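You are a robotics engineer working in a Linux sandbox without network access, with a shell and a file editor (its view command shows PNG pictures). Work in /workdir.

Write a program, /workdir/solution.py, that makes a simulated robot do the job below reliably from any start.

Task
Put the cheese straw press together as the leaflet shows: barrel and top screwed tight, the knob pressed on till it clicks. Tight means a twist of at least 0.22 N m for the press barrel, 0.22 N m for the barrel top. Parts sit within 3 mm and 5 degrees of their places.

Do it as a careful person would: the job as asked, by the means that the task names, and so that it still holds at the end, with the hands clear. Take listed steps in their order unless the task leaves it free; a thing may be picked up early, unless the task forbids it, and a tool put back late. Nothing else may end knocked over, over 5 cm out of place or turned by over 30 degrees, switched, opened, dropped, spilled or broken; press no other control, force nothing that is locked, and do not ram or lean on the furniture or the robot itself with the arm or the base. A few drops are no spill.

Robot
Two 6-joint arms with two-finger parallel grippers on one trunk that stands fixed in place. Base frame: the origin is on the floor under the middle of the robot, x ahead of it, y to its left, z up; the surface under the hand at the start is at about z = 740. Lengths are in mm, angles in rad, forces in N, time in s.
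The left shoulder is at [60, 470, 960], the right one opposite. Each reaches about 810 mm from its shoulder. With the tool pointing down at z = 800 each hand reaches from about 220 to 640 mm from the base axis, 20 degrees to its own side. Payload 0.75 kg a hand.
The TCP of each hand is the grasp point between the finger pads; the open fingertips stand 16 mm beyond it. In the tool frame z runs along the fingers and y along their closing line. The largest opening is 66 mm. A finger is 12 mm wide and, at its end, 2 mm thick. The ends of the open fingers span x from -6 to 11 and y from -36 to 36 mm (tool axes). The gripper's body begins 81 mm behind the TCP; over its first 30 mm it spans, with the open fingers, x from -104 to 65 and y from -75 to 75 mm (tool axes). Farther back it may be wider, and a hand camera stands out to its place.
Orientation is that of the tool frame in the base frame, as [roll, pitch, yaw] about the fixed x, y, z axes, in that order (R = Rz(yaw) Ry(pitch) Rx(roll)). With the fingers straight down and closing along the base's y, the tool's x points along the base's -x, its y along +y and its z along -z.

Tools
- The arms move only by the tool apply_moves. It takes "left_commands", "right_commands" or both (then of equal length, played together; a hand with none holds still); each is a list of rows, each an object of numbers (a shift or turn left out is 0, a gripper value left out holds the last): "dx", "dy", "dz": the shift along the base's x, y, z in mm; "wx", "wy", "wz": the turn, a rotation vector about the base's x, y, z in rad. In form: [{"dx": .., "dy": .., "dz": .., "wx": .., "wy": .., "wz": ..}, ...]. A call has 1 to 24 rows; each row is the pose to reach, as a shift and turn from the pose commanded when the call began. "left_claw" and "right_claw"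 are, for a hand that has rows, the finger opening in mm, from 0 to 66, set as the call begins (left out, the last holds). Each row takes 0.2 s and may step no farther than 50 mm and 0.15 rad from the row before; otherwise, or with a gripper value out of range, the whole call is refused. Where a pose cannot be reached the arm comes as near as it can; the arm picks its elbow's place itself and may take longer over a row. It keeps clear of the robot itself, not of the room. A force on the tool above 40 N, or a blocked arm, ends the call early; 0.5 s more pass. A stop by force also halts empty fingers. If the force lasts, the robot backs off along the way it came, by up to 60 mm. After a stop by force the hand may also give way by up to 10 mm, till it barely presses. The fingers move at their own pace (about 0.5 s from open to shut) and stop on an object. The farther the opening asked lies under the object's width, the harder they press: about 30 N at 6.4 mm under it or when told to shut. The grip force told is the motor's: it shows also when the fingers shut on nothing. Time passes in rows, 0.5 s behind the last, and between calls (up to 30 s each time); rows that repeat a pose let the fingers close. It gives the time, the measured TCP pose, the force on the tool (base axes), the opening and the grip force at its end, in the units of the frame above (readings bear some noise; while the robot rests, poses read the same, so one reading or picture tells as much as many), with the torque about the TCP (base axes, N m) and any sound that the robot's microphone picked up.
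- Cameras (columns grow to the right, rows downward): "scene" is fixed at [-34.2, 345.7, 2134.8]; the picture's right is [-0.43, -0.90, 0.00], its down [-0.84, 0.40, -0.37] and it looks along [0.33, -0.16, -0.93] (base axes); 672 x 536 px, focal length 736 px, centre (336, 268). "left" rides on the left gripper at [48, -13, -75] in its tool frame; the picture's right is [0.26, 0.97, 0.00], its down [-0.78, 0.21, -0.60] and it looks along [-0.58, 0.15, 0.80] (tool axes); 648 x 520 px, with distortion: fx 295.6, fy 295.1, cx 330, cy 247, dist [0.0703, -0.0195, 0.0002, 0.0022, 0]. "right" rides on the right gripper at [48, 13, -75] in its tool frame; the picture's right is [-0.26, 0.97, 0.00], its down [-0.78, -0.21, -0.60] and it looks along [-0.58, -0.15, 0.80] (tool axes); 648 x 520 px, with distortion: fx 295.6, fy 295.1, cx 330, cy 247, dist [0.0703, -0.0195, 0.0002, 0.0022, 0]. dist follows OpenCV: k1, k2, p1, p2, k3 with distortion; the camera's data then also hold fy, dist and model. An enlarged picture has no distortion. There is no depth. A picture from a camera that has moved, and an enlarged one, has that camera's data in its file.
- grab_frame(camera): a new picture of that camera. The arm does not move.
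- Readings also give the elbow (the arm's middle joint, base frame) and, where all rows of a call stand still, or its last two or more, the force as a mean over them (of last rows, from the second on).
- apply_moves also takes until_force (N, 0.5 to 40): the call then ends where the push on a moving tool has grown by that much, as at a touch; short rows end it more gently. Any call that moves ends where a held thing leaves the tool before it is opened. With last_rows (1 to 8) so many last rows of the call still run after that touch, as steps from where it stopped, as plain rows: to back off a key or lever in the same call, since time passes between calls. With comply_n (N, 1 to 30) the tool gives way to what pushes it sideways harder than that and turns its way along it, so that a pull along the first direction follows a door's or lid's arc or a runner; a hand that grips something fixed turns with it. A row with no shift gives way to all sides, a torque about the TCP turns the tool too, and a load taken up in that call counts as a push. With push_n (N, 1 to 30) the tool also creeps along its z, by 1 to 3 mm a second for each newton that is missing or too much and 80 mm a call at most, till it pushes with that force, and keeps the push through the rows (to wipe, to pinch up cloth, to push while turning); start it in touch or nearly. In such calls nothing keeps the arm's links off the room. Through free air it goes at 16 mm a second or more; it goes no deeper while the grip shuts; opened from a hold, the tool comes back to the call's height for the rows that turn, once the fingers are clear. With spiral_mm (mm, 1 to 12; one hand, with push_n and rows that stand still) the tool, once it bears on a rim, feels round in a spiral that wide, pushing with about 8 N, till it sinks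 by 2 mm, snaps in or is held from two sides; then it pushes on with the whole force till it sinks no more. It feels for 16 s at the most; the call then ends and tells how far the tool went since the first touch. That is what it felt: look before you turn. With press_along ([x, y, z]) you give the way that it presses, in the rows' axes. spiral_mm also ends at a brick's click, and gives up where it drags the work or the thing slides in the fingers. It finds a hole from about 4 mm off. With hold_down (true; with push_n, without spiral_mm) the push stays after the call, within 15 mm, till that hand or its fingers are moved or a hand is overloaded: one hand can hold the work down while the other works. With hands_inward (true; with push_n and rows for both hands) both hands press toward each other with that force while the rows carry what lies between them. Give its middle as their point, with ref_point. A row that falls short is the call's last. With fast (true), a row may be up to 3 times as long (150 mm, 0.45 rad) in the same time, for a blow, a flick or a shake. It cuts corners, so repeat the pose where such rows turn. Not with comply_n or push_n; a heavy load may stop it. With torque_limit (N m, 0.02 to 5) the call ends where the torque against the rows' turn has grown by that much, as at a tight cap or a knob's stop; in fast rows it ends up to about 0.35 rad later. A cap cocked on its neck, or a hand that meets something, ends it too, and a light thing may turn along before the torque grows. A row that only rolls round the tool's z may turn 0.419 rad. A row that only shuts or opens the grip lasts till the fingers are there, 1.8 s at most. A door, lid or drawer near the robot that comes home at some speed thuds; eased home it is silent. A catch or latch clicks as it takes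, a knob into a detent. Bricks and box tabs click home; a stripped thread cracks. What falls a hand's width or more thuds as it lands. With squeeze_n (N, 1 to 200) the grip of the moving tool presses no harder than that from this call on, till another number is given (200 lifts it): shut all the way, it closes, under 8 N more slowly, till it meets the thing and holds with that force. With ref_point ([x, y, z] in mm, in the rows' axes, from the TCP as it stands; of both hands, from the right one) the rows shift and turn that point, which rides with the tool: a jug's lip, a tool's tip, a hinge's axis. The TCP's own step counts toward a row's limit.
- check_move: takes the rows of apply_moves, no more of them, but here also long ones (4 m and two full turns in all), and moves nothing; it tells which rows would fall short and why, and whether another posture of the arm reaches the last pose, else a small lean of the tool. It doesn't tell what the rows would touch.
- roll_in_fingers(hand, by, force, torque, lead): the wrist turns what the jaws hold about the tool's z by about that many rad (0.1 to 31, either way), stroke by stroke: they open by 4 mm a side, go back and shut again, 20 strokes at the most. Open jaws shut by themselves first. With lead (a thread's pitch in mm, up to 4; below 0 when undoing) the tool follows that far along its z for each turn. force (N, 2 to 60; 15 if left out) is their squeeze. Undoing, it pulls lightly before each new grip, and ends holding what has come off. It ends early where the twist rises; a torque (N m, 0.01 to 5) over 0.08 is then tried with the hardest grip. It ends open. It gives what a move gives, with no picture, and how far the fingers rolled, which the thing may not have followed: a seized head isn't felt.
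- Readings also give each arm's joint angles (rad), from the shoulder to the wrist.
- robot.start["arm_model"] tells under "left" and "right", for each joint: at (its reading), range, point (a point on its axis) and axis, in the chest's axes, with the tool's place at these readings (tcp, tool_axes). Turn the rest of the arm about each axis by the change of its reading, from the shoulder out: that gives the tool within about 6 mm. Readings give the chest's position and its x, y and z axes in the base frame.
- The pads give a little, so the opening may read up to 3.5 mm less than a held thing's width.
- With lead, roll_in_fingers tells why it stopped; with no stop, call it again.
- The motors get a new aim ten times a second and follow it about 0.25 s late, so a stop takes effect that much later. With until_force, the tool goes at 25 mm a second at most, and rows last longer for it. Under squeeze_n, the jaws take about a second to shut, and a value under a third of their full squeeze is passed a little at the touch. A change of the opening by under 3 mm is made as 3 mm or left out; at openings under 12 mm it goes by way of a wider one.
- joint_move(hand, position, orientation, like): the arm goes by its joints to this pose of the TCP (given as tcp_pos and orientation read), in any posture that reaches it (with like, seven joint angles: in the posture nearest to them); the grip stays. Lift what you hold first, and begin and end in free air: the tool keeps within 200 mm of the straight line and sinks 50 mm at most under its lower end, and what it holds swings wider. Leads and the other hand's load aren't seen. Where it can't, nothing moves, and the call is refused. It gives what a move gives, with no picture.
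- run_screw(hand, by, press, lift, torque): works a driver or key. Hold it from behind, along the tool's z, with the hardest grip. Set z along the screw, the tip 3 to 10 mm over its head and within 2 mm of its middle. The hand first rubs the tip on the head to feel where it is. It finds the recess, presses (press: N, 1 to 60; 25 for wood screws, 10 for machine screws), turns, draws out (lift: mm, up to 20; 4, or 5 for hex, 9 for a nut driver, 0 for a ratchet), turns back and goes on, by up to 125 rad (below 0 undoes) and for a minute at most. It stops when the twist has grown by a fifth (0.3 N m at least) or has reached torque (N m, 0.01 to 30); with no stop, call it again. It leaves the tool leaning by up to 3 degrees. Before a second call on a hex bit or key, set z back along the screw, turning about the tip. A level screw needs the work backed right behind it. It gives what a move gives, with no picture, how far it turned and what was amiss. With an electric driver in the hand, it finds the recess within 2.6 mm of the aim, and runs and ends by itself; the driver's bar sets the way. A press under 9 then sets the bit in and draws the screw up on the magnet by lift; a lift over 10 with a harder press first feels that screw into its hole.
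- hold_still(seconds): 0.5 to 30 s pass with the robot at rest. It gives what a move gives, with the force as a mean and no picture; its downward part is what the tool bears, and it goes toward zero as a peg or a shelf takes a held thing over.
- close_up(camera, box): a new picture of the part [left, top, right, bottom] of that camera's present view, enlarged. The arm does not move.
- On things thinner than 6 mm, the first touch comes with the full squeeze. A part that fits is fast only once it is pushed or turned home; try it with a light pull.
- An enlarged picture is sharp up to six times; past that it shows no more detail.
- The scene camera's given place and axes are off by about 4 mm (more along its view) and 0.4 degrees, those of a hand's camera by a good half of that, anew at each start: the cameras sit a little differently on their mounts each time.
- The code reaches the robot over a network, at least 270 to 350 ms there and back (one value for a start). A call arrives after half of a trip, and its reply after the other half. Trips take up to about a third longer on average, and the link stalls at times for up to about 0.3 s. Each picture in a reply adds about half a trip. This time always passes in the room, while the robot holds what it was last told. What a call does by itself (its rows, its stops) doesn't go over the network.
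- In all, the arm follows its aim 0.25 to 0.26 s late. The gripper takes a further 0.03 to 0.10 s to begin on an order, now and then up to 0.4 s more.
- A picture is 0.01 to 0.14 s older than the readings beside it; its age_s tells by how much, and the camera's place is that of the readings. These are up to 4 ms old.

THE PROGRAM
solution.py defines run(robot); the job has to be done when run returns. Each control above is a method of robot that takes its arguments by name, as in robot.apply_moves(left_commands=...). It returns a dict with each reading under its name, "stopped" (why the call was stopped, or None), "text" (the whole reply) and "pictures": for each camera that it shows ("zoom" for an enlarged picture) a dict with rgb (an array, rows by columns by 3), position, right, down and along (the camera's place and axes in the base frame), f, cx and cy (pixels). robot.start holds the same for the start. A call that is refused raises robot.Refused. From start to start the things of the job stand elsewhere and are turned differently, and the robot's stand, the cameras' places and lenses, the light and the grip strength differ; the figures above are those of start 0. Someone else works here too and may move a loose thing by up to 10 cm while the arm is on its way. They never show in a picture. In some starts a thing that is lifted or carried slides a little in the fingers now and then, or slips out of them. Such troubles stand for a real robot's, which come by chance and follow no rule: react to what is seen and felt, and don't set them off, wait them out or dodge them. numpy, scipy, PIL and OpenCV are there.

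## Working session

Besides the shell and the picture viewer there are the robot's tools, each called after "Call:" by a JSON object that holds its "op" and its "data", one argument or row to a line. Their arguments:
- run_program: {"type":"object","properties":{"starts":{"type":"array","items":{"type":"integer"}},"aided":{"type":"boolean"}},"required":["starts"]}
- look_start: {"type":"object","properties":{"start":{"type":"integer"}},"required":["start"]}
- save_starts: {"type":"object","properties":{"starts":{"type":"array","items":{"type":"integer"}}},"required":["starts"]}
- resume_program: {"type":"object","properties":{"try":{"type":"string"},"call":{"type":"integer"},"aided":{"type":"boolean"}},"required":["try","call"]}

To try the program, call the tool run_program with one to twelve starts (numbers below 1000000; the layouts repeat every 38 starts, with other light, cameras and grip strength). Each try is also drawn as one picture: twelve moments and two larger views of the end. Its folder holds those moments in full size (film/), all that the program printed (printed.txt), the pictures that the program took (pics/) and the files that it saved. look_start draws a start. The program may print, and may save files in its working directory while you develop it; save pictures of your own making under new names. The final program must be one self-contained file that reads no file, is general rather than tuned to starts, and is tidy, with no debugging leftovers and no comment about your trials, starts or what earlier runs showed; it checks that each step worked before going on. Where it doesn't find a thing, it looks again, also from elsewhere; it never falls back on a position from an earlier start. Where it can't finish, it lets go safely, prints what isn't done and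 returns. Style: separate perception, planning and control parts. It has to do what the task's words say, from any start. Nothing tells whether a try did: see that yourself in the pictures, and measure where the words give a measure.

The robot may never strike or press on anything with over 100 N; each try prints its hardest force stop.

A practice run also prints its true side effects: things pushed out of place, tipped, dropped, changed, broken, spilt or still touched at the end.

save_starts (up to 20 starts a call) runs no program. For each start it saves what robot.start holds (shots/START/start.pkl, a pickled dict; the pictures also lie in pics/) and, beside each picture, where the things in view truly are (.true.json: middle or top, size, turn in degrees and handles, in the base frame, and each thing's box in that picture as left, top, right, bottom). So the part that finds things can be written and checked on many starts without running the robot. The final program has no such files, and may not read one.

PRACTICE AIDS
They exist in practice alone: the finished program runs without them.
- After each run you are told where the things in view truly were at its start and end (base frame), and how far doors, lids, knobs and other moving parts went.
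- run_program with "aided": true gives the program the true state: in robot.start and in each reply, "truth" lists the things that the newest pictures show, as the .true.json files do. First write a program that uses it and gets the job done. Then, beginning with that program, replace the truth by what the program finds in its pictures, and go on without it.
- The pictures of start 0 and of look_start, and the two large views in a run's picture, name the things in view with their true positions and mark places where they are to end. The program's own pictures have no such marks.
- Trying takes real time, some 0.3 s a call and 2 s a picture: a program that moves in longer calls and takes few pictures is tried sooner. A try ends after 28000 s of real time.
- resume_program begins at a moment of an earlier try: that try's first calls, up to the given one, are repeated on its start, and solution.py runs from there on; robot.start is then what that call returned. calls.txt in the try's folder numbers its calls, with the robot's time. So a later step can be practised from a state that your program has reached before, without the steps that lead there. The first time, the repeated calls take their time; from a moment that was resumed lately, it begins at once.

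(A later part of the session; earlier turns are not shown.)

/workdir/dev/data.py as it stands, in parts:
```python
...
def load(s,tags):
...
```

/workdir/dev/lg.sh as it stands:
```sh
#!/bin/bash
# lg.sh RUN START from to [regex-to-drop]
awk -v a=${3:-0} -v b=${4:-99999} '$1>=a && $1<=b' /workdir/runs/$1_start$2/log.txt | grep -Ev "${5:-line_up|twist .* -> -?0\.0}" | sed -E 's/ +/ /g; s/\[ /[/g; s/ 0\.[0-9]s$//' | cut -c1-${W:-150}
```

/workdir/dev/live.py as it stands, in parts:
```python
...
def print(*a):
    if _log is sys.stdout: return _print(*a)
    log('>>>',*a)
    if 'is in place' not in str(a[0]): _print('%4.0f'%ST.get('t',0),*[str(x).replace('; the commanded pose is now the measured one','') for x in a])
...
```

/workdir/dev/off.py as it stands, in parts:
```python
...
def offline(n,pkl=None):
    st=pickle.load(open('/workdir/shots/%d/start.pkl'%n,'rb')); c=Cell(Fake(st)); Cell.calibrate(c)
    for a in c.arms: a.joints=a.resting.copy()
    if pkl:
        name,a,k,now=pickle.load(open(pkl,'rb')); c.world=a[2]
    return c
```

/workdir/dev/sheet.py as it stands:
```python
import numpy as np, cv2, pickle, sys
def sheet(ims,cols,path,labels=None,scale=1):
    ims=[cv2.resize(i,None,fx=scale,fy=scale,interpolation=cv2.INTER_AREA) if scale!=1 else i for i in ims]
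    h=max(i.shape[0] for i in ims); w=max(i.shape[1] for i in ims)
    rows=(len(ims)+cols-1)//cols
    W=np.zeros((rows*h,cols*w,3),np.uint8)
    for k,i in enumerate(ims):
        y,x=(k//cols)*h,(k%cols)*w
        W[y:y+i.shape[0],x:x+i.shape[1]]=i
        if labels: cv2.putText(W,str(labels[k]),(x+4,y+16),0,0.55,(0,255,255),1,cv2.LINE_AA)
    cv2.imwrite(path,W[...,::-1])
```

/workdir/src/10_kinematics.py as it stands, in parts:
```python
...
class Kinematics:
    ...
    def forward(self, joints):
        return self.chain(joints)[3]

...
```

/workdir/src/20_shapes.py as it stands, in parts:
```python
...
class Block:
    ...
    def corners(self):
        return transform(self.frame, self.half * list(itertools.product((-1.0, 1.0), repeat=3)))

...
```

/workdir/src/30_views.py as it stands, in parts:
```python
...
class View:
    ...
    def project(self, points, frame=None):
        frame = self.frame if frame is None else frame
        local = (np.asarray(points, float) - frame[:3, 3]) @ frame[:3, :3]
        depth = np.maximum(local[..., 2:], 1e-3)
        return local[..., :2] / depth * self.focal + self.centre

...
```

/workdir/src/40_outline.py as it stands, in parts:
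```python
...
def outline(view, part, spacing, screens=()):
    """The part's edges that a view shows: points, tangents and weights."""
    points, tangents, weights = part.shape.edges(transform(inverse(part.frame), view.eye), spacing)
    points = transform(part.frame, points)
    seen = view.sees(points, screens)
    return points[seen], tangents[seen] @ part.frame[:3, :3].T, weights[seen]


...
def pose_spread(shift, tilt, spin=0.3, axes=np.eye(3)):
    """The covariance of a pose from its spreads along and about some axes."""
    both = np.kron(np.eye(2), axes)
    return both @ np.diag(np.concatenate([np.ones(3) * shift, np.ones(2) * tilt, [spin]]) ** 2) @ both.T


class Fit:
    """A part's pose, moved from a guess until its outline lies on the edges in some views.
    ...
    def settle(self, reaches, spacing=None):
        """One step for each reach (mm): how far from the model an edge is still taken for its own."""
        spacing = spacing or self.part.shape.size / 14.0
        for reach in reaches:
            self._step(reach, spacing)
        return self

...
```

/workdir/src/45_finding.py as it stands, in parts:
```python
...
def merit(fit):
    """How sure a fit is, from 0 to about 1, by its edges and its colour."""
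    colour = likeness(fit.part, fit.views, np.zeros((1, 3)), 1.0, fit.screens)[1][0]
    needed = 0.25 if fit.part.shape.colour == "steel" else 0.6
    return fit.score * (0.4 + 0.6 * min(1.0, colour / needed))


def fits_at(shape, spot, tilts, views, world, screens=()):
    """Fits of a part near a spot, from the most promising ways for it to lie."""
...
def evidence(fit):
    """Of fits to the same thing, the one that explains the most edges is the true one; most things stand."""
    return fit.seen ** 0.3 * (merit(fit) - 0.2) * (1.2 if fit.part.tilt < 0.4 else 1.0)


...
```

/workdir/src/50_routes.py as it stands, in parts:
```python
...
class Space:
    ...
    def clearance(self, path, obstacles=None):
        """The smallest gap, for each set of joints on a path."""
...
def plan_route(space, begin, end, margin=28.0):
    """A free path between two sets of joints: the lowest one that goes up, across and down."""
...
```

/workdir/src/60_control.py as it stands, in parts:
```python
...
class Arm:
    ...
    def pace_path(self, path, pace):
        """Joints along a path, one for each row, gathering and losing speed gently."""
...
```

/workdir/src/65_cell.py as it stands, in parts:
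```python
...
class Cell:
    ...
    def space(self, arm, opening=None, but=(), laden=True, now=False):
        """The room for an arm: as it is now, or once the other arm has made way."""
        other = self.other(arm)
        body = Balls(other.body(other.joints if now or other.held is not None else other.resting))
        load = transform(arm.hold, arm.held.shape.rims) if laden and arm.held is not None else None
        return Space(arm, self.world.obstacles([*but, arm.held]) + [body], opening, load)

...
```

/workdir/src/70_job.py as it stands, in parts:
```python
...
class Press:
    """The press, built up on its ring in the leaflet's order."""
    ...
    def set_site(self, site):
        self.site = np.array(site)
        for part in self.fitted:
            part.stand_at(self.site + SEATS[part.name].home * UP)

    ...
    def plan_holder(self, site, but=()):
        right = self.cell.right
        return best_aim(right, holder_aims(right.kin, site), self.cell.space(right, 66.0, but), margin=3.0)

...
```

```bash
cd /workdir && dev/lg.sh 031 43 655 760 'xxx'; dev/lg.sh 031 10 380 470
```

```text
 656 #284 fit_upright barrel 0.16/0.16 [388.6 121.2 764.6] err [4.7 -0.9 -0.4] tilt 0.0/0
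 656 #284 fit_upright top 0.50/0.50 [384.1 115.6 864.2] err [0.1 -6.4 -7.3] tilt 0.0/0
 656 #284 fit_upright top 0.70/0.70 [382.8 117.4 871.3] err [-1.2 -4.6 -0.2] tilt 0.1/0
 656 #284 fit_on_axis top 0.72/0.72 [383. 117.3 870.9] err [-1.1 -4.6 -0.6] tilt 1.3/0
 677 #289 !! [] stopped in row 4 (right hand): the force on the tool passed its limit [208.5, 540.8, 1017.2] [342.9, -14.5, 790.9]
 677 #289 >>> Trouble with the top: the right hand was stopped: stopped in row 4 (right hand): the force on the tool passed its limit at 44 N (the rea
 677 #289 recover
 696 #297 fit_upright barrel 0.13/0.13 [388.1 120.3 763.9] err [4.2 -1.7 -1.1] tilt 0.0/0
 696 #297 fit_upright top 0.52/0.52 [384. 115.1 864.2] err [0. -6.9 -7.3] tilt 0.1/0
 696 #297 fit_upright top 0.69/0.69 [382.8 117.4 871.4] err [-1.2 -4.6 -0.1] tilt 0.1/0
 696 #297 fit_on_axis top 0.71/0.71 [383. 117.2 871.1] err [-1.1 -4.7 -0.4] tilt 1.2/0
 716 #303 line_up right [0.1 -0.9 0.4] F [-2.5 -5. 3. ] Mz 0.02 op 65.8
 719 #304 advance right z 824 [-0.2 0.5 -0.4] [] F [-2.9 -5.1 3. ] Mz 0.00 op 65.8
 721 #305 grip right True 47.5 48.2 N 30.4
 731 #308 line_up left [0.4 0.6 -1.7] F [0.4 -0.6 1.5] Mz 0.04 op 65.9
 733 #309 grip left True 57.3 58.0 N 29.5
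 735 #310 twist 0.7 push 5 -> 0.03 [-0.4 0.3 -0.2] F [-1.4 0.7 0.3] Mz 0.03 op 57.3
 738 #311 twist 1.4 push 5 -> 0.09 [0. 0.2 -0.8] F [1.1 -2.6 6.7] Mz 0.09 op 57.3
 740 #312 twist 2.2 push 5 -> 0.07 [-0.2 0.4 -1.3] F [2. -2.5 8.2] Mz 0.07 op 57.3
 743 #313 twist 2.9 push 5 -> 0.07 [-0.6 0.6 -1.8] F [3.9 -4.7 5.9] Mz 0.07 op 57.3
 745 #314 twist 3.6 push 5 -> 0.03 [-0.6 0.8 -1.9] F [-0.2 0.5 0.1] Mz 0.03 op 57.3
 748 #315 twist 4.3 push 5 -> 0.04 [-0.9 1. -2.2] F [0.3 -0.3 2.2] Mz 0.04 op 57.3
 750 #316 twist 5.0 push 5 -> 0.03 [-0.9 1. -2.5] F [-0.5 -0.9 2.4] Mz 0.03 op 57.3
 753 #317 twist 5.8 push 5 -> 0.03 [-1.6 1.1 -3.1] F [-0.7 -0.9 5.5] Mz 0.03 op 57.3
 755 #319 fit_upright top 0.65/0.65 [380.9 118.6 868.5] err [-1.2 -4.3 -1. ] tilt 1.1/0
 383 #177 fit_held plunger 0.44/0.24 [357.6 -222.9 807.4] err [27. -2.3 -36.1] tilt 114.9/88
 383 #177 hold right [1.3 1.9 5. ] lean 159.1
 388 #179 advance right z 764 [0.7 0.5 5.7] [1.5] F [-6.9 -9.2 11.9] Mz 0.31 op 39.8
 390 #180 advance right z 764 [1.3 1.2 5.4] [4.] F [-6.7 -7.7 14.4] Mz 0.46 op 39.8
 394 #182 plan_fitting_grasp plunger None
 394 #182 plan_moving_grasp plunger right 2.2 [1.4 60. 0. ] [0.4 0.2 2.2 0.4 0.7 1.6]
 399 #184 refit plunger 0.64/0.64 [358.3 -226.5 760.2] err [1.5 -2.8 3.3] tilt 92.7/96
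 399 #184 plan_moving_grasp plunger right 1.2 [1.4 60. 0. ] [0.5 0.1 2.3 0.2 0.6 2.2]
 399 #184 plan_moving_grasp plunger right 1.2 [1.4 60. 0. ] [0.5 0.1 2.3 0.2 0.6 2.2]
 402 #186 refit plunger 0.43/0.43 [353.9 -237.2 758.9] err [59.5 136.8 19.8] tilt 80.2/96
 402 #186 plan_moving_grasp plunger right 1.2 [1.4 60. 0. ] [0.7 0.4 1.7 -0. 1. -0.5]
 402 #186 plan_moving_grasp plunger right 1.2 [1.4 60. 0. ] [0.7 0.4 1.7 -0. 1. -0.5]
 411 #189 refit plunger 0.56/0.56 [359. -226.2 760.3] err [1.5 -1.9 -0.8] tilt 95.6/96
 411 #189 plan_moving_grasp plunger right 2.0 [1.4 60. 0. ] [0.5 0.1 2.4 0.3 0.5 2. ]
 411 #189 plan_moving_grasp plunger right 2.0 [1.4 60. 0. ] [0.5 0.1 2.4 0.3 0.5 2. ]
 420 #192 refit plunger 0.39/0.39 [354.3 -236.6 758.8] err [57.3 137.5 23.9] tilt 77.2/96
 420 #192 plan_moving_grasp plunger right 1.3 [1.4 60. 0. ] [0.7 0.4 1.8 0. 0.9 -0.5]
 420 #192 plan_moving_grasp plunger right 1.3 [1.4 60. 0. ] [0.7 0.4 1.8 0. 0.9 -0.5]
 429 #195 refit plunger 0.53/0.53 [359.2 -225.7 760.2] err [2.7 -1.7 -1.4] tilt 96.0/96
 429 #195 plan_moving_grasp plunger right 2.0 [1.4 60. 0. ] [0.4 0.1 2.4 0.4 0.5 2. ]
 429 #195 plan_moving_grasp plunger right 2.0 [1.4 60. 0. ] [0.4 0.1 2.4 0.4 0.5 2. ]
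 438 #198 refit plunger 0.41/0.41 [354.3 -236.6 758.8] err [57.7 137.6 23.2] tilt 77.8/96
 438 #198 plan_moving_grasp plunger right 1.3 [1.4 60. 0. ] [0.7 0.4 1.8 0. 1. -0.5]
 438 #198 >>> Trouble with the plunger: the plunger does not stay where it is seen.
 438 #198 recover
 453 #204 fit_upright barrel 0.62/0.62 [466.4 165.5 762.8] err [2.4 -2.4 -2.2] tilt 0.1/0
 453 #204 fit_upright barrel 0.63/0.63 [466.4 165.5 762.8] err [2.4 -2.4 -2.2] tilt 0.1/0
 453 #204 fit_on_axis plunger 0.23/0.13 [465.8 164. 754.1] err [139.1 464.7 83.1] tilt 0.5/96
 453 #204 plan_fitting_grasp plunger None
 453 #204 plan_moving_grasp plunger right 1.6 [1.4 60. 0. ] [0.7 0.4 1.8 0. 1. -0.5]
 464 #207 refit plunger 0.53/0.53 [359. -225.7 760.1] err [2.2 -1.6 -1.4] tilt 96.0/96
 464 #207 plan_moving_grasp plunger right 2.0 [1.4 60. 0. ] [0.4 0.1 2.4 0.4 0.5 2. ]
 464 #207 plan_moving_grasp plunger right 2.0 [1.4 60. 0. ] [0.4 0.1 2.4 0.4 0.5 2. ]
```

```bash
cd /workdir && cat dev/sh.py; python dev/sh.py 031_start10 'f18[469]*' 'f192*'; sed -n 283,292p runs/031_start43/calls.txt | cut -c1-400; ls runs/031_start43 | grep -v '^f[0-9]'
```

```text
"""python dev/sh.py RUN pattern... -> /tmp/s.png contact sheet"""
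import sys,glob,cv2,os
from sheet import sheet
d=sorted(glob.glob('/workdir/runs/%s'%(sys.argv[1] if '_' in sys.argv[1] else sys.argv[1]+'_*')))[-1]
fs=[f for p in sys.argv[2:] for f in sorted(glob.glob(d+'/'+p))]
ims=[cv2.resize(cv2.imread(f),(648,520),interpolation=cv2.INTER_AREA)[...,::-1] for f in fs]
n=len(ims); cols=min(n,2) if n<=4 else 3 if n<=9 else 4
sheet(ims,cols,'/tmp/s.png',[os.path.basename(f) for f in fs],scale=0.85 if n<=4 else 0.7 if n<=9 else 0.55)
283 656.5 s apply_moves
284 656.9 s close_up
285 662.0 s apply_moves
286 666.5 s apply_moves
287 669.9 s apply_moves
288 675.5 s apply_moves
289 677.0 s apply_moves
290 678.7 s hold_still
291 680.3 s apply_moves
292 681.8 s apply_moves
calls.txt
film
film.png
fits
log.txt
pics
printed.txt
solution.py
```

View /tmp/s.png

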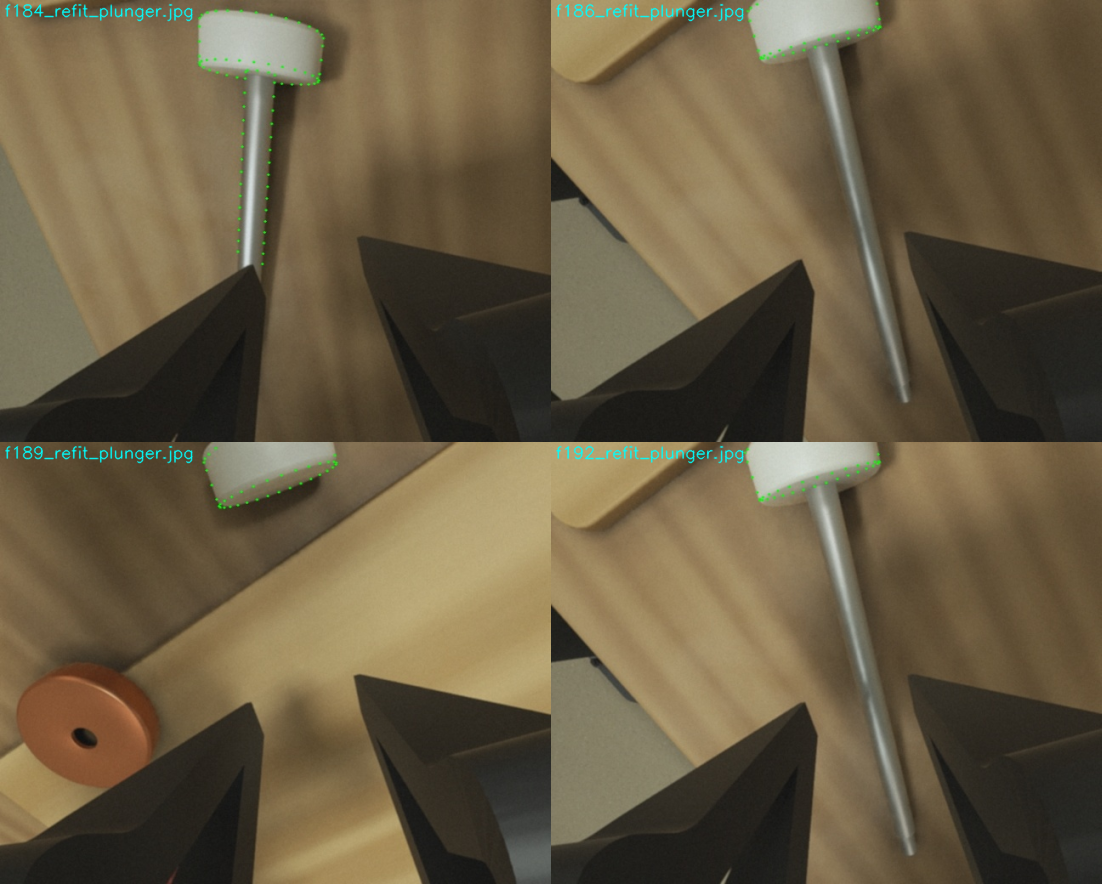

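```bash
cd /workdir && cat src/40_outline.py; cat > /tmp/t.py <<'E'
import sys; sys.path.insert(0,'/workdir/dev')
from live import *
from sheet import sheet
ims=[]
for n in (186,192):
    name,a,k,tr=pickle.load(open('runs/031_start10/fits/%d_refit_plunger.pkl'%n,'rb'))
    part,views,world,screens=a
    print(part.frame[:3,3],part.middle,tr['plunger'])
    floor=739.
    again=Fit(part,views,pose_spread(5.0,0.1,0.1),screens,floor=floor).settle(ROUGH_REACHES)
    for f in [again,*fits_at(part.shape,part.at(part.shape.bulk),part.shape.rests,views,world,screens)]:
        print('%.2f %.2f %.0f %.2f'%(f.score,merit(f),f.seen,evidence(f)),f.part.middle-tr['plunger']['centre'],math.degrees(f.part.tilt))
    for p in (part,again.part):
        v=views[0]; im=v.rgb.copy(); P,T,W=outline(v,p,p.shape.size/20,())
        for x in v.project(P): cv2.circle(im,tuple((x*16).round().astype(int)),14,(0,255,0),-1,cv2.LINE_AA,4)
        ims.append(im)
sheet(ims,2,'/tmp/s.png',['']*4,scale=0.8)
E
python /tmp/t.py
```

```text
# ======================================================================================
# Perception: fitting a part's outline to pictures
# ======================================================================================

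SEARCH_OFFSETS = np.arange(-7.0, 8.0)


def outline(view, part, spacing, screens=()):
    """The part's edges that a view shows: points, tangents and weights."""
    points, tangents, weights = part.shape.edges(transform(inverse(part.frame), view.eye), spacing)
    points = transform(part.frame, points)
    seen = view.sees(points, screens)
    return points[seen], tangents[seen] @ part.frame[:3, :3].T, weights[seen]


def in_picture(view, points, tangents):
    """The pixels of edge points, and the directions across the edges there."""
    pixels = view.project(points)
    along = view.project(points + 0.1 * tangents) - pixels
    return pixels, along[:, ::-1] * [1.0, -1.0] / np.maximum(np.linalg.norm(along, axis=1), 1e-9)[:, None]


def level_for(pixels):
    """The halving of a picture after which so many pixels have become about one."""
    return int(np.clip(round(math.log2(max(pixels, 1.0))), 0, 4))


def edges_across(view, pixels, across, level):
    """Along a short line across each point: the offsets (pixels) and strengths of the picture's edges."""
    step = 2.0 ** level
    lines = pixels[:, None] / step + across[:, None] * SEARCH_OFFSETS[:, None]
    along = across[:, None, ::-1] * [1.0, -1.0]
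    left, middle, right = (sample(view.shades(level), lines + k * along) for k in (-1.5, 0.0, 1.5))
    shades = (left + middle + right) / 3.0
    slope = np.linalg.norm(shades[:, 2:] - shades[:, :-2], axis=-1) / 2.0
    skew = np.linalg.norm(right - left, axis=-1)[:, 2:-2] / 3.0
    before, peak, after = slope[:, :-2], slope[:, 1:-1], slope[:, 2:]
    offsets = SEARCH_OFFSETS[2:-2] + (after - before) / np.maximum(4.0 * peak - 2.0 * (before + after), 1e-6)
    strength = peak ** 2 / (peak ** 2 + 6.0 * skew ** 2 + EDGE_STEP ** 2)
    is_peak = (peak >= before) & (peak > after)
    return np.where(is_peak, offsets, 0.0) * step, strength * is_peak


def pose_spread(shift, tilt, spin=0.3, axes=np.eye(3)):
    """The covariance of a pose from its spreads along and about some axes."""
    both = np.kron(np.eye(2), axes)
    return both @ np.diag(np.concatenate([np.ones(3) * shift, np.ones(2) * tilt, [spin]]) ** 2) @ both.T


class Fit:
    """A part's pose, moved from a guess until its outline lies on the edges in some views.

    The guess counts by its covariance, which is about the pivot (the part's middle unless given).
    Each view may lie aside by what its camera's pose is unsure of.  With a floor, the part's lowest
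    point stays at that height.
    """

    def __init__(self, part, views, spread, screens=(), pivot=None, floor=None):
        self.part = Part(part.shape, part.frame)
        self.guess, self.screens, self.floor = part.frame, screens, floor
        self.views = [view for view in views if view.inside(view.project(part.rims)).mean() > 0.15]
        self.pivot = np.array([0.0, 0.0, part.shape.height / 2.0]) if pivot is None else transform(inverse(part.frame), pivot)
        self.slips = np.zeros((len(self.views), 2))
        self.trust = np.diag([0.0] * 6 + [(view.doubt * view.scale_at(part.middle)) ** -2.0
                                          for view in self.views for _ in "uv"])
        self.trust[:6, :6] = np.linalg.inv(spread)
        self.spread = spread
        self.score = self.seen = 0.0

    def settle(self, reaches, spacing=None):
        """One step for each reach (mm): how far from the model an edge is still taken for its own."""
        spacing = spacing or self.part.shape.size / 14.0
        for reach in reaches:
            self._step(reach, spacing)
        return self

    def _step(self, reach, spacing):
        frame = self.part.frame
        pivot = transform(frame, self.pivot)
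        away = np.concatenate([pivot - transform(self.guess, self.pivot), difference(self.guess, frame)[3:], self.slips.ravel()])
        matrix, pull = self.trust.copy(), -self.trust @ away
        matched = total = 0.0
        for index, view in enumerate(self.views):
            points, tangents, weights = outline(view, self.part, spacing, self.screens)
            if len(points) == 0:
                continue
            pixels, across = in_picture(view, points, tangents)
            scale = view.scale_at(self.part.middle)
            width = max(reach * scale, 0.9)
            offsets, strength = edges_across(view, pixels + self.slips[index], across, level_for(width / 1.7))
            claim = strength * np.exp(-0.5 * (offsets / width) ** 2)
            found = claim.sum(axis=1) + 1e-9
            local = (points - view.eye) @ view.frame[:3, :3]
            gradient = np.c_[across, -np.sum(across * local[:, :2], axis=1) / local[:, 2]] @ view.frame[:3, :3].T
            gradient *= view.focal / local[:, 2:]
            rows = np.zeros((len(points), len(pull)))
            rows[:, :3], rows[:, 3:6] = gradient, np.cross(points - pivot, gradient)
            rows[:, 6 + 2 * index:8 + 2 * index] = across
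            weighted = rows.T * (weights * found / (found + 0.25) * min(1.0, spacing / 4.0) / width ** 2)
            matrix += weighted @ rows
            pull += weighted @ (np.sum(claim * offsets, axis=1) / found)
            worth = min(scale, 2.0) * spacing
            matched, total = matched + worth * weights @ claim.max(axis=1), total + worth * weights.sum()
        if self.floor is not None:
            lowest = min(self.part.rims, key=lambda point: point[2])
            row = np.concatenate([UP, np.cross(lowest - pivot, UP), 0.0 * self.slips.ravel()])
            matrix, pull = matrix + np.outer(row, row) / 0.5, pull + row * (self.floor - lowest[2]) / 0.5
        covariance = np.linalg.inv(matrix)
        step = covariance @ pull
        turn = rotation(step[3:6])
        self.part.frame = pose(pivot + step[:3] + turn @ (frame[:3, 3] - pivot), turn @ frame[:3, :3])
        self.slips += step[6:].reshape(-1, 2)
        self.spread, self.score, self.seen = covariance[:6, :6], matched / (total + 10.0), total


[ 358.3 -226.5  760.2] [ 328.5 -302.8  756.3] {'name': 'plunger', 'centre': [327.0, -300.0, 753.0], 'size': [40.0, 40.0, 164.0], 'yaw': 159.0, 'tilt': 96, 'foot_top_z': [721.0, 784.0]}
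0.32 0.32 944 0.90 [ 2.1 -3.2 -0.7] 96.5432380139144
0.17 0.17 112 -0.13 [29.8 77.8 69.6] 6.025572292628935
0.31 0.31 932 0.86 [ 2.  -3.  -1.1] 96.31807302719197
0.31 0.31 930 0.86 [ 2.3 -3.3 -0. ] 97.07949699717783
0.54 0.54 242 1.74 [ 59.8 136.5  19.4] 80.33599012323523
0.25 0.25 848 0.37 [ 5.3  0.7 10. ] 87.24604493874578
0.47 0.47 254 1.42 [ 59.5 136.2  21.7] 78.76204892578897
[ 359.  -226.2  760.3] [ 328.5 -301.9  752.2] {'name': 'plunger', 'centre': [327.0, -300.0, 753.0], 'size': [40.0, 40.0, 164.0], 'yaw': 159.0, 'tilt': 96, 'foot_top_z': [721.0, 784.0]}
0.32 0.32 926 0.92 [ 1.6 -3.4 -1. ] 96.51295851528066
0.11 0.11 153 -0.51 [29.9 78.7 69. ] 3.1521255937638077
0.31 0.31 932 0.83 [ 1.4 -3.2 -1.2] 96.4095361891079
0.31 0.31 932 0.83 [ 1.6 -3.3 -0.9] 96.5151872317316
0.27 0.27 854 0.50 [ 3.6  2.4 10.6] 86.82547551428388
0.42 0.42 242 1.12 [ 58.7 136.9  24.8] 76.39674475549516
```

View /tmp/s.png

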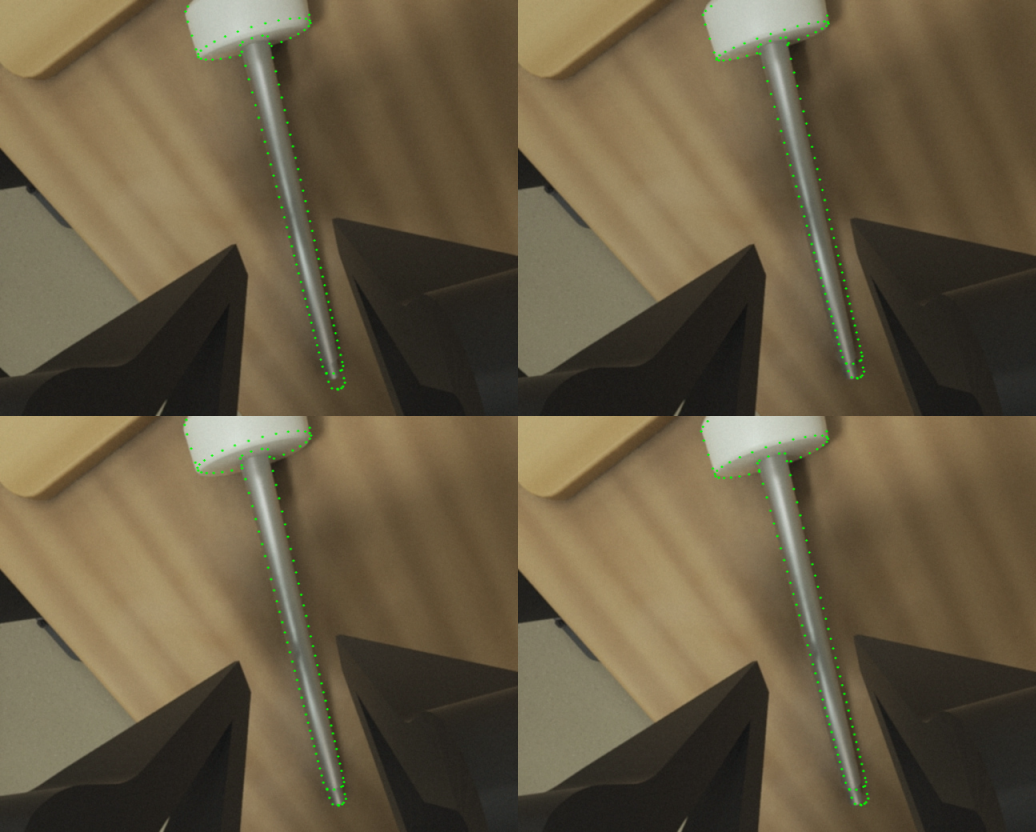

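```bash
cd /workdir && ls dev; ls runs/*/fits/*refit* | wc -l; cat dev/ed.py; cat dev/off.py; cat dev/rnd.py
```

```text
__pycache__
build.py
cal
cal1.pkl
cal1.py
cal2.py
cal3.pkl
cal3.py
cal4.pkl
cal4.py
cal5.py
cal6.py
cal7.py
chk.py
collect.py
data.py
ed.py
exp.py
far.py
far2.py
find1.py
find2.py
find3.py
fit1.py
fr.py
fr2.py
hand.py
lg.sh
lib0.py
live.py
load.py
off.py
par.sh
port2.py
portraits.py
refine.py
rnd.py
rnd2.py
sh.py
sheet.py
star.py
stub.py
t.py
truefits.py
516
def sub(p,a,b,n=1):
    p='/workdir/'+p; s=open(p).read(); assert a in s,(p,a); open(p,'w').write(s.replace(a,b) if n==0 else s.replace(a,b,n))
def cut(p,a,b,new):
    """replace from the start of a up to (not including) b; b None = end"""
    p='/workdir/'+p; s=open(p).read(); i=s.index(a); j=len(s) if b is None else s.index(b,i+1); open(p,'w').write(s[:i]+new+s[j:])
"""Offline cell built from a run's saved world (for planner tests)."""
from live import *
import json
class Fake:
    Refused=RuntimeError
    def __init__(s,st): s.start=st
def offline(n,pkl=None):
    st=pickle.load(open('/workdir/shots/%d/start.pkl'%n,'rb')); c=Cell(Fake(st)); Cell.calibrate(c)
    for a in c.arms: a.joints=a.resting.copy()
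    if pkl:
        name,a,k,now=pickle.load(open(pkl,'rb')); c.world=a[2]
    return c
from off import *
import live,copy,collections
live.log=lambda *a:None
def worlds():
    out={}
    for d in sorted(glob.glob('/workdir/runs/02[5-9]_start*')):
        f=sorted(glob.glob(d+'/fits/*refit*'))
        if f: out[int(d.split('start')[1])]=f[0]
    return out
def chain(c,part):
    steps=[]
    for k in range(6):
        for a in c.arms: a.joints=a.resting.copy(); a.held=None
        if c.plan_fitting_grasp(part): return steps+['fit']
        S=c.spots_for(part); pl=c.plan_moving_grasp(part,S)
        if not pl: S=c.halfway_spots(part); pl=c.plan_moving_grasp(part,S)
        if pl:
            arm=pl.arm; arm.wide=opening_for(pl.notes['width']); arm.hold=pl.notes['hold']; arm.held=part; arm.joints=pl.before
            if arm.hold[2,2]>0.5:
                taker=c.other(arm); grip=GRIPS[part.name]; taker.wide=opening_for(grip.width)
                pt=lambda frame,tool: best_aim(taker, taking_aims(frame, tool, grip), Space(taker, c.world.obstacles([part]), taker.wide))
                p=best_aim(arm, giving_aims(arm.hold, taker), c.space(arm), margin=30.0, usable=lambda aim: pt(aim.notes["frame"], aim.tool) is not None)
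                if p is None: return steps+['NOHAND']
                g=pt(p.notes['frame'],p.tool); arm.held=None; arm.joints=arm.resting.copy(); arm=taker; arm.held=part; arm.hold=g.notes['hold']; arm.joints=g.before; steps.append('hand')
            sp=c.space(arm,arm.wide,laden=False)
            q=plan_standing(arm,arm.hold,S,sp,c.neighbours(part)) or plan_standing(arm,arm.hold,c.halfway_spots(part),sp,c.neighbours(part))
            if q is None: return steps+['NOSTAND']
            part.frame=q.tool@arm.hold; steps.append('stand'+arm.hand[0]); continue
        pl=c.plan_any_grasp(part) if 0.7<part.tilt<2.4 else None
        if pl is None: return steps+['NOGRASP']
        arm=pl.arm; arm.wide=opening_for(pl.notes['width']); arm.hold=pl.notes['hold']; arm.held=part; arm.joints=pl.before
        q=c.plan_laying(arm)
        if q is None: return steps+['NOLAY']
        part.frame=q.notes['laid'].frame; steps.append('lay'+arm.hand[0])
    return steps+['LOOP']
def trial(c,base,rng,name=None,tilt=None):
    c.world=copy.deepcopy(base); name=name or rng.choice(list(SHAPES)); part=c.world.parts[name]; sh=part.shape
    opts={'ring':[0,math.pi,sh.lying],'die':[0,math.pi],'barrel':[0,math.pi,sh.lying,sh.lying],'plunger':[0,sh.lying,sh.lying],'yoke':[0],'top':[0,math.pi],'collar':[0,sh.lying],'knob':[0,math.pi,sh.lying]}[name]
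    t=rng.choice(opts) if tilt is None else tilt
    for _ in range(200):
        spot=np.array([rng.uniform(280,660),rng.uniform(-330,740),0]); 
        if min(level_reach(a.kin,spot) for a in c.arms)>740: continue
        ax=rot_z(rng.uniform(0,6.28))@rot_y(t); fl=TABLE_Z+10*(c.world.board_gap(spot)<0)
        part.frame=pose([spot[0],spot[1],fl-(sh.rims@ax[2]).min()],ax); r=part.rims
        e=c.world.board_gap(r)
        if (e.min()<0)!=(e.max()<0) or not c.world.on_table(r,20).all(): continue
        if min(o.distance(r).min() for o in c.neighbours(part)+[c.world.leaflet])<25: continue
        return part
if __name__=='__main__':
    seed=int(sys.argv[1]); rng=np.random.default_rng(seed); W=worlds(); cnt=collections.Counter(); t0=time.time()
    while time.time()-t0<float(sys.argv[2]):
        n=rng.choice(list(W)); c=offline(n,W[n]); base=c.world
        for k in range(4):
            part=trial(c,base,rng,*(sys.argv[3:4]))
            if part is None: continue
            f=part.frame.copy(); tl=math.degrees(part.tilt); near=min(c.neighbours(part),key=lambda o:o.distance(part.rims).min())
            desc='%d %s T%.0f at %s dir %.0f reach %.0f near %s %.0f leaflet %.0f'%(n,part.name,tl,f[:2,3].round(),math.degrees(math.atan2(f[1,2],f[0,2])),min(level_reach(a.kin,f[:3,3]) for a in c.arms),near.name,near.distance(part.rims).min(),c.world.leaflet.distance(part.rims).min())
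            s=chain(c,part); cnt[(part.name,round(tl),s[-1]=='fit')]+=1
            if s[-1]!='fit' or len(s)>4:
                live._print(desc,s); os.makedirs('/tmp/rnd',exist_ok=True)
    live._print(sorted(cnt.items()))
```

```bash
cd /workdir && ls runs/031_start43/film runs/031_start43/pics | head -30; dev/lg.sh 031 43 640 700 xxx
```

```text
runs/031_start43/film:
00_0s.png
01_36s.png
02_86s.png
03_133s.png
04_194s.png
05_289s.png
06_404s.png
07_560s.png
08_768s.png
09_902s.png
10_1060s.png
11_1185s.png

runs/031_start43/pics:
000_left.json
000_left.png
000_right.json
000_right.png
000_scene.json
000_scene.png
004_scene.json
004_scene.png
005_zoom.json
005_zoom.png
009_left.json
009_left.png
012_left.json
012_left.png
017_left.json
 646 #278 line_up left [-0.5 -0.2 0.2] F [0.8 -1.2 1.4] Mz 0.03 op 56.6
 648 #279 advance left z 922 [-0.8 0.1 -0.4] [] F [0.7 -0.9 1.6] Mz 0.02 op 56.6
 651 #280 advance left z 895 [0.2 0. -0.8] [2.] F [-0.2 -1. 7.7] Mz 0.01 op 56.4
 656 #284 fit_upright barrel 0.16/0.16 [388.6 121.2 764.6] err [4.7 -0.9 -0.4] tilt 0.0/0
 656 #284 fit_upright top 0.50/0.50 [384.1 115.6 864.2] err [0.1 -6.4 -7.3] tilt 0.0/0
 656 #284 fit_upright top 0.70/0.70 [382.8 117.4 871.3] err [-1.2 -4.6 -0.2] tilt 0.1/0
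 656 #284 fit_on_axis top 0.72/0.72 [383. 117.3 870.9] err [-1.1 -4.6 -0.6] tilt 1.3/0
 677 #289 !! [] stopped in row 4 (right hand): the force on the tool passed its limit [208.5, 540.8, 1017.2] [342.9, -14.5, 790.9]
 677 #289 >>> Trouble with the top: the right hand was stopped: stopped in row 4 (right hand): the force on the tool passed its limit at 44 N (the rea
 677 #289 recover
 696 #297 fit_upright barrel 0.13/0.13 [388.1 120.3 763.9] err [4.2 -1.7 -1.1] tilt 0.0/0
 696 #297 fit_upright top 0.52/0.52 [384. 115.1 864.2] err [0. -6.9 -7.3] tilt 0.1/0
 696 #297 fit_upright top 0.69/0.69 [382.8 117.4 871.4] err [-1.2 -4.6 -0.1] tilt 0.1/0
 696 #297 fit_on_axis top 0.71/0.71 [383. 117.2 871.1] err [-1.1 -4.7 -0.4] tilt 1.2/0
```

Call:
{"op": "save_starts", "data": {
  "starts": [43,38]
}}

```text
shots/43: start.pkl, pics/000_scene.true.json, pics/000_right.true.json, pics/000_left.true.json
shots/38: start.pkl, pics/000_scene.true.json, pics/000_right.true.json, pics/000_left.true.json
```

```bash
cd /workdir && ls runs/031_start43/fits | tr '\n' ' '; grep -n "" runs/031_start43/printed.txt | head -20
```

```text
087_refit_ring.pkl 089_refit_die.pkl 093_still_die.pkl 098_fit_held_die.pkl 099_fit_upright_ring.pkl 108_fit_upright_ring.pkl 110_refit_barrel.pkl 113_still_barrel.pkl 118_fit_held_barrel.pkl 119_fit_upright_ring.pkl 126_fit_on_axis_barrel.pkl 126_fit_upright_barrel.pkl 126_fit_upright_ring.pkl 141_fit_upright_barrel.pkl 157_fit_upright_barrel.pkl 178_fit_upright_barrel.pkl 199_fit_upright_barrel.pkl 202_fit_on_axis_barrel.pkl 202_fit_upright_barrel.pkl 202_fit_upright_ring.pkl 204_refit_plunger.pkl 209_still_plunger.pkl 214_fit_held_plunger.pkl 216_fit_held_plunger.pkl 223_refit_plunger.pkl 225_still_plunger.pkl 230_fit_held_plunger.pkl 231_fit_upright_barrel.pkl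 242_fit_on_axis_plunger.pkl 242_fit_upright_barrel.pkl 244_refit_yoke.pkl 249_still_yoke.pkl 254_fit_held_yoke.pkl 255_fit_upright_barrel.pkl 264_fit_on_axis_yoke.pkl 264_fit_upright_barrel.pkl 266_refit_top.pkl 269_still_top.pkl 274_fit_held_top.pkl 275_fit_upright_barrel.pkl 284_fit_on_axis_top.pkl 284_fit_upright_barrel.pkl 284_fit_upright_top.pkl 297_fit_on_axis_top.pkl 297_fit_upright_barrel.pkl 297_fit_upright_top.pkl 319_fit_upright_top.pkl 334_fit_upright_top.pkl 353_fit_upright_top.pkl 373_fit_upright_top.pkl 380_fit_on_axis_top.pkl 380_fit_upright_barrel.pkl 380_fit_upright_top.pkl 384_refit_collar.pkl 388_refit_collar.pkl 391_still_collar.pkl 395_fit_held_collar.pkl 397_fit_held_collar.pkl 408_refit_collar.pkl 410_refit_collar.pkl 414_still_collar.pkl 418_fit_held_collar.pkl 420_fit_held_collar.pkl 426_refit_collar.pkl 428_still_collar.pkl 433_fit_held_collar.pkl 434_fit_upright_top.pkl 444_fit_on_axis_collar.pkl 444_fit_upright_top.pkl 448_refit_knob.pkl 453_still_knob.pkl 457_fit_held_knob.pkl 461_fit_held_knob.pkl 463_fit_held_knob.pkl 475_fit_held_knob.pkl 478_fit_held_knob.pkl 484_refit_knob.pkl 486_still_knob.pkl 491_fit_held_knob.pkl 492_fit_upright_top.pkl 502_fit_on_axis_knob.pkl 502_fit_upright_top.pkl 513_fit_on_axis_knob.pkl 513_fit_upright_top.pkl 1: 488 The barrel is tight at 0.35 N m.
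2: 677 Trouble with the top: the right hand was stopped: stopped in row 4 (right hand): the force on the tool passed its limit at 44 N (the readings are from after the stop).
3: 880 The top is tight at 0.49 N m.
4:1179 The press is put together.
5:1185 cpu 46 calls 514 MB 241
```

```bash
cd /workdir && cat > /tmp/t.py <<'E'
import sys; sys.path.insert(0,'/workdir/dev')
from off import *
c=offline(43,'runs/031_start43/fits/266_refit_top.pkl'); p=Press(c)
p.fitted=[c.world.parts[n] for n in ('ring','die','barrel','plunger','yoke','top')]; p.set_site([382.8,117.4,739.])
for q in c.world.parts.values(): print(q.name,q.middle,round(math.degrees(q.tilt)))
for b in c.world.boards: print(b.corners[::2,:2].ravel())
r=c.right; plan=p.plan_holder(p.site); print(plan.tool,plan.before,r.resting)
sp=c.space(r,66.,now=True); path=plan_route(sp,r.resting,plan.before); rows=r.pace_path([r.resting]+path,FAST)
np.set_printoptions(precision=2)
for i,(q,g) in enumerate(zip(rows,sp.clearance(rows))): print(i+1,q,r.kin.forward(q)[:3,3].round(),r.nominal.forward(q)[:3,3].round(),round(g))
E
python /tmp/t.py
```

```text
ring [382.8 117.4 757. ] 0
die [382.8 117.4 758. ] 0
barrel [382.8 117.4 819. ] 0
plunger [382.8 117.4 836.5] 0
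yoke [382.8 117.4 857.5] 0
top [382.8 117.4 871. ] 0
collar [ 492.8 -136.2  758.1] 2
knob [438.9  56.2 753.4] 180
[ 516.4 -287.5  219.  -248.4  549.   -39.6  251.6   -0.5]
[547.3 327.2 248.3 303.6 527.7 576.4 228.7 552.8]
[[ -0.   -0.9   0.5 378.6]
 [ -0.1   0.5   0.9 109.7]
 [ -1.    0.   -0.1 824.1]
 [  0.    0.    0.    1. ]] [ 1.1  0.8  1.9 -0.  -1.1 -0. ] [-0.9 -0.5  1.9  0.   1.6  0. ]
1 [-0.86 -0.42  1.95 -0.    1.49 -0.  ] [ 226. -656. 1072.] [ 228. -663. 1073.] 160
2 [-0.77 -0.36  1.94 -0.    1.37 -0.  ] [ 262. -663. 1060.] [ 265. -669. 1063.] 174
3 [-0.68 -0.31  1.94 -0.    1.26 -0.  ] [ 299. -664. 1049.] [ 303. -669. 1053.] 188
4 [-0.6  -0.26  1.94 -0.01  1.15 -0.  ] [ 335. -660. 1039.] [ 341. -664. 1042.] 202
5 [-0.52 -0.2   1.93 -0.01  1.04 -0.  ] [ 371. -651. 1028.] [ 377. -653. 1033.] 205
6 [-0.44 -0.15  1.93 -0.01  0.94 -0.01] [ 405. -638. 1017.] [ 412. -638. 1023.] 206
7 [-0.36 -0.1   1.93 -0.01  0.83 -0.01] [ 438. -620. 1007.] [ 444. -618. 1013.] 207
8 [-0.29 -0.05  1.92 -0.01  0.73 -0.01] [ 468. -598.  997.] [ 475. -595. 1004.] 207
9 [-0.22 -0.01  1.92 -0.01  0.63 -0.01] [ 495. -573.  987.] [ 502. -568.  995.] 208
10 [-0.14  0.04  1.92 -0.01  0.54 -0.01] [ 520. -545.  977.] [ 525. -538.  985.] 209
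11 [-0.07  0.09  1.91 -0.01  0.44 -0.01] [ 541. -515.  968.] [ 546. -506.  977.] 209
12 [-0.    0.13  1.91 -0.02  0.35 -0.01] [ 559. -482.  959.] [ 563. -472.  968.] 202
13 [ 0.07  0.18  1.91 -0.02  0.25 -0.01] [ 573. -447.  950.] [ 576. -436.  959.] 193
14 [ 0.14  0.22  1.9  -0.02  0.16 -0.01] [ 583. -411.  941.] [ 585. -398.  951.] 185
15 [ 0.2   0.26  1.9  -0.02  0.07 -0.01] [ 590. -374.  932.] [ 590. -360.  943.] 176
16 [ 0.27  0.31  1.9  -0.02 -0.02 -0.01] [ 593. -337.  924.] [ 592. -322.  934.] 168
17 [ 0.34  0.35  1.89 -0.02 -0.11 -0.01] [ 593. -299.  915.] [ 590. -284.  926.] 158
18 [ 0.4   0.39  1.89 -0.02 -0.19 -0.01] [ 589. -262.  907.] [ 584. -246.  919.] 143
19 [ 0.47  0.44  1.89 -0.02 -0.28 -0.01] [ 581. -225.  899.] [ 575. -208.  911.] 130
20 [ 0.53  0.48  1.89 -0.02 -0.37 -0.01] [ 570. -189.  891.] [ 562. -172.  903.] 118
21 [ 0.6   0.52  1.88 -0.02 -0.45 -0.01] [ 555. -154.  884.] [ 546. -137.  896.] 99
22 [ 0.66  0.56  1.88 -0.02 -0.54 -0.01] [ 537. -120.  876.] [ 526. -104.  888.] 83
23 [ 0.73  0.6   1.88 -0.02 -0.63 -0.01] [517. -89. 869.] [504. -73. 881.] 75
24 [ 0.79  0.64  1.87 -0.02 -0.71 -0.02] [493. -59. 862.] [478. -44. 874.] 69
25 [ 0.85  0.69  1.87 -0.02 -0.8  -0.02] [466. -32. 855.] [450. -17. 867.] 58
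26 [ 0.92  0.73  1.87 -0.02 -0.88 -0.02] [438.  -7. 848.] [420.   7. 860.] 47
27 [ 0.98  0.77  1.86 -0.03 -0.97 -0.02] [406.  16. 841.] [388.  28. 854.] 36
28 [ 1.04  0.81  1.86 -0.03 -1.05 -0.02] [377.  33. 835.] [357.  44. 848.] 26
29 [ 1.08  0.83  1.86 -0.03 -1.1  -0.02] [356.  43. 831.] [336.  54. 844.] 19
30 [ 1.1   0.84  1.86 -0.03 -1.12 -0.02] [346.  48. 829.] [325.  58. 842.] 16
```

```bash
cd /workdir && cat > solution.py <<'E'
def run(robot):
    print(robot.start['text'])
    r=robot.apply_moves(right_commands=[{}]*3); print(r['text'])
E
```

```text
(no output)
```

Call:
{"op": "resume_program", "data": {
  "try": "031_start43",
  "call": 288,
  "aided": true
}}

```text
start 43: the program ran to its end; ended at 677 s after 1 calls; force stops 0; side effects: press board r is still touched; picture: runs/036_start43/film.png
truly, at the start (base frame, mm): press foot ring middle [390.0, 113.0, 758.0], turned -111.0 degrees; star die middle [514.0, 196.0, 746.0], turned 17.0 degrees; plunger middle [346.0, -58.0, 832.0], turned -40.0 degrees; finger yoke middle [464.0, 507.0, 755.0], turned -135.0 degrees; stop collar middle [497.0, -130.0, 759.0], turned 141.0 degrees; press barrel middle [363.0, 323.0, 805.0], turned -86.0 degrees; barrel top middle [291.0, 104.0, 748.0], turned -63.0 degrees; palm knob middle [441.0, 62.0, 755.0], turned -91.0 degrees; maple board middle [388.0, -138.0, 745.0], turned -97.0 degrees; maple board middle [387.0, 444.0, 745.0], turned -85.0 degrees; leaflet middle [708.0, 160.0, 873.0], turned -84.0 degrees
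truly, at the end (base frame, mm): press foot ring middle [384.0, 122.0, 758.0], turned 178.0 degrees; star die middle [385.0, 122.0, 759.0], turned -71.0 degrees; plunger middle [385.0, 122.0, 837.0], turned -27.0 degrees; finger yoke middle [384.0, 122.0, 858.0], turned 156.0 degrees; stop collar middle [501.0, -92.0, 759.0], turned 142.0 degrees; press barrel middle [384.0, 122.0, 820.0], turned 175.0 degrees; barrel top middle [384.0, 122.0, 880.0], turned 8.0 degrees; palm knob middle [441.0, 62.0, 755.0], turned -91.0 degrees; maple board middle [392.0, -97.0, 745.0], turned -96.0 degrees; maple board middle [387.0, 444.0, 745.0], turned -85.0 degrees; leaflet middle [708.0, 160.0, 873.0], turned -84.0 degrees
time: 675.5
left_tcp_pos: [208.4, 540.9, 1017.1]
left_orientation: [3.141, -0.061, -2.686]
left_ft_force: [1.4, 0.1, 0.2]
left_mean force: [1.52, 0.79, 0.27]
left_torque: [0.04, -0.04, -0.04]
left_opening: 65.9
left_finger_force: 0.1
left_joint angles: [-0.445, -0.607, 0.0, 2.258, 0.0, 1.553, 0.009]
left_elbow: [-50.1, 416.9, 1239.8]
right_tcp_pos: [342.2, -14.4, 790.1]
right_orientation: [2.246, 1.168, -3.135]
right_ft_force: [-5.5, -12.4, 18.7]
right_mean force: [-4.86, -11.24, 19.21]
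right_torque: [-1.2, 1.18, 0.28]
right_opening: 65.9
right_finger_force: 0.0
right_joint angles: [1.058, 0.799, 0.0, 2.051, 0.129, -1.031, 0.283]
right_elbow: [186.1, -247.0, 1127.1]
right joints allow a turn about the tool's z of: [2.793, -3.316]
chest position: [-0.2, -0.0, 959.9]
chest axes: [[1.0, 0.0, 0.0002], [0.0, 1.0, 0.0001], [-0.0002, -0.0001, 1.0]]
time: 677.0
left_tcp_pos: [208.4, 540.8, 1017.1]
left_orientation: [3.141, -0.061, -2.686]
left_ft_force: [0.8, 0.0, 1.0]
left_mean force: [1.76, 0.56, 0.17]
left_torque: [0.08, -0.03, 0.0]
left_opening: 65.9
left_finger_force: 0.1
left_joint angles: [-0.445, -0.607, 0.0, 2.258, 0.0, 1.553, 0.009]
left_elbow: [-50.1, 416.9, 1239.8]
right_tcp_pos: [342.4, -14.0, 790.3]
right_orientation: [2.246, 1.168, -3.135]
right_ft_force: [-5.4, -12.1, 19.7]
right_mean force: [-5.21, -12.41, 20.03]
right_torque: [-1.23, 1.27, 0.35]
right_opening: 65.9
right_finger_force: 0.0
right_joint angles: [1.058, 0.799, 0.0, 2.047, 0.127, -1.03, 0.283]
right_elbow: [186.0, -246.1, 1126.0]
right joints allow a turn about the tool's z of: [2.793, -3.316]
chest position: [-0.2, -0.0, 959.9]
chest axes: [[1.0, 0.0, 0.0002], [0.0, 1.0, 0.0001], [-0.0002, -0.0001, 1.0]]
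```

Call:
{"op": "resume_program", "data": {
  "try": "031_start43",
  "call": 286,
  "aided": true
}}

```text
start 43: the program ran to its end; ended at 668 s after 1 calls; force stops 0; side effects: none; picture: runs/037_start43/film.png
truly, at the start (base frame, mm): press foot ring middle [390.0, 113.0, 758.0], turned -111.0 degrees; star die middle [514.0, 196.0, 746.0], turned 17.0 degrees; plunger middle [346.0, -58.0, 832.0], turned -40.0 degrees; finger yoke middle [464.0, 507.0, 755.0], turned -135.0 degrees; stop collar middle [497.0, -130.0, 759.0], turned 141.0 degrees; press barrel middle [363.0, 323.0, 805.0], turned -86.0 degrees; barrel top middle [291.0, 104.0, 748.0], turned -63.0 degrees; palm knob middle [441.0, 62.0, 755.0], turned -91.0 degrees; maple board middle [388.0, -138.0, 745.0], turned -97.0 degrees; maple board middle [387.0, 444.0, 745.0], turned -85.0 degrees; leaflet middle [708.0, 160.0, 873.0], turned -84.0 degrees
truly, at the end (base frame, mm): press foot ring middle [384.0, 122.0, 758.0], turned 178.0 degrees; star die middle [385.0, 122.0, 759.0], turned -71.0 degrees; plunger middle [385.0, 122.0, 837.0], turned -27.0 degrees; finger yoke middle [384.0, 122.0, 858.0], turned 156.0 degrees; stop collar middle [497.0, -130.0, 759.0], turned 141.0 degrees; press barrel middle [384.0, 122.0, 820.0], turned 175.0 degrees; barrel top middle [384.0, 122.0, 880.0], turned 8.0 degrees; palm knob middle [441.0, 62.0, 755.0], turned -91.0 degrees; maple board middle [387.0, 444.0, 745.0], turned -85.0 degrees; maple board middle [388.0, -138.0, 745.0], turned -97.0 degrees
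time: 666.5
left_tcp_pos: [209.2, 541.2, 1017.4]
left_orientation: [3.14, -0.059, -2.688]
left_ft_force: [2.2, 0.3, 0.7]
left_torque: [0.02, -0.05, 0.03]
left_opening: 65.9
left_finger_force: 0.0
left_joint angles: [-0.445, -0.606, 0.0, 2.255, 0.0, 1.552, 0.009]
left_elbow: [-50.0, 417.8, 1240.9]
right_tcp_pos: [592.6, -328.2, 939.7]
right_orientation: [-3.098, 0.942, -2.831]
right_ft_force: [-4.8, -2.6, 1.3]
right_torque: [-0.07, 0.15, -0.07]
right_opening: 65.9
right_finger_force: 0.0
right_joint angles: [0.262, 0.295, 0.0, 1.888, -0.227, 0.016, 0.197]
right_elbow: [199.2, -432.9, 1230.0]
right hand out of reach, approached as far as the arm can: row 16 (row 16: the arm can't take that pose from this posture; short by 9.0 mm and 0.017 rad)
right joints allow a turn about the tool's z of: [3.316, -5.934]
chest position: [-0.0, 0.1, 959.9]
chest axes: [[1.0, 0.0, 0.0], [0.0, 1.0, 0.0], [0.0, 0.0, 1.0]]
time: 668.1
left_tcp_pos: [209.1, 541.1, 1017.3]
left_orientation: [3.14, -0.059, -2.688]
left_ft_force: [2.9, 0.4, 0.4]
left_mean force: [2.72, 0.75, 0.52]
left_torque: [0.02, -0.08, 0.05]
left_opening: 65.9
left_finger_force: 0.0
left_joint angles: [-0.445, -0.606, 0.0, 2.257, 0.0, 1.552, 0.009]
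left_elbow: [-50.0, 417.8, 1240.9]
right_tcp_pos: [593.1, -327.9, 940.2]
right_orientation: [-3.096, 0.944, -2.829]
right_ft_force: [-4.1, -1.6, 1.7]
right_mean force: [-4.32, -1.75, 1.09]
right_torque: [-0.06, 0.15, -0.03]
right_opening: 65.9
right_finger_force: 0.0
right_joint angles: [0.262, 0.295, 0.0, 1.887, -0.236, 0.016, 0.204]
right_elbow: [199.2, -432.9, 1230.0]
right joints allow a turn about the tool's z of: [3.316, -5.934]
chest position: [-0.0, 0.1, 959.9]
chest axes: [[1.0, 0.0, 0.0], [0.0, 1.0, 0.0], [0.0, 0.0, 1.0]]
```

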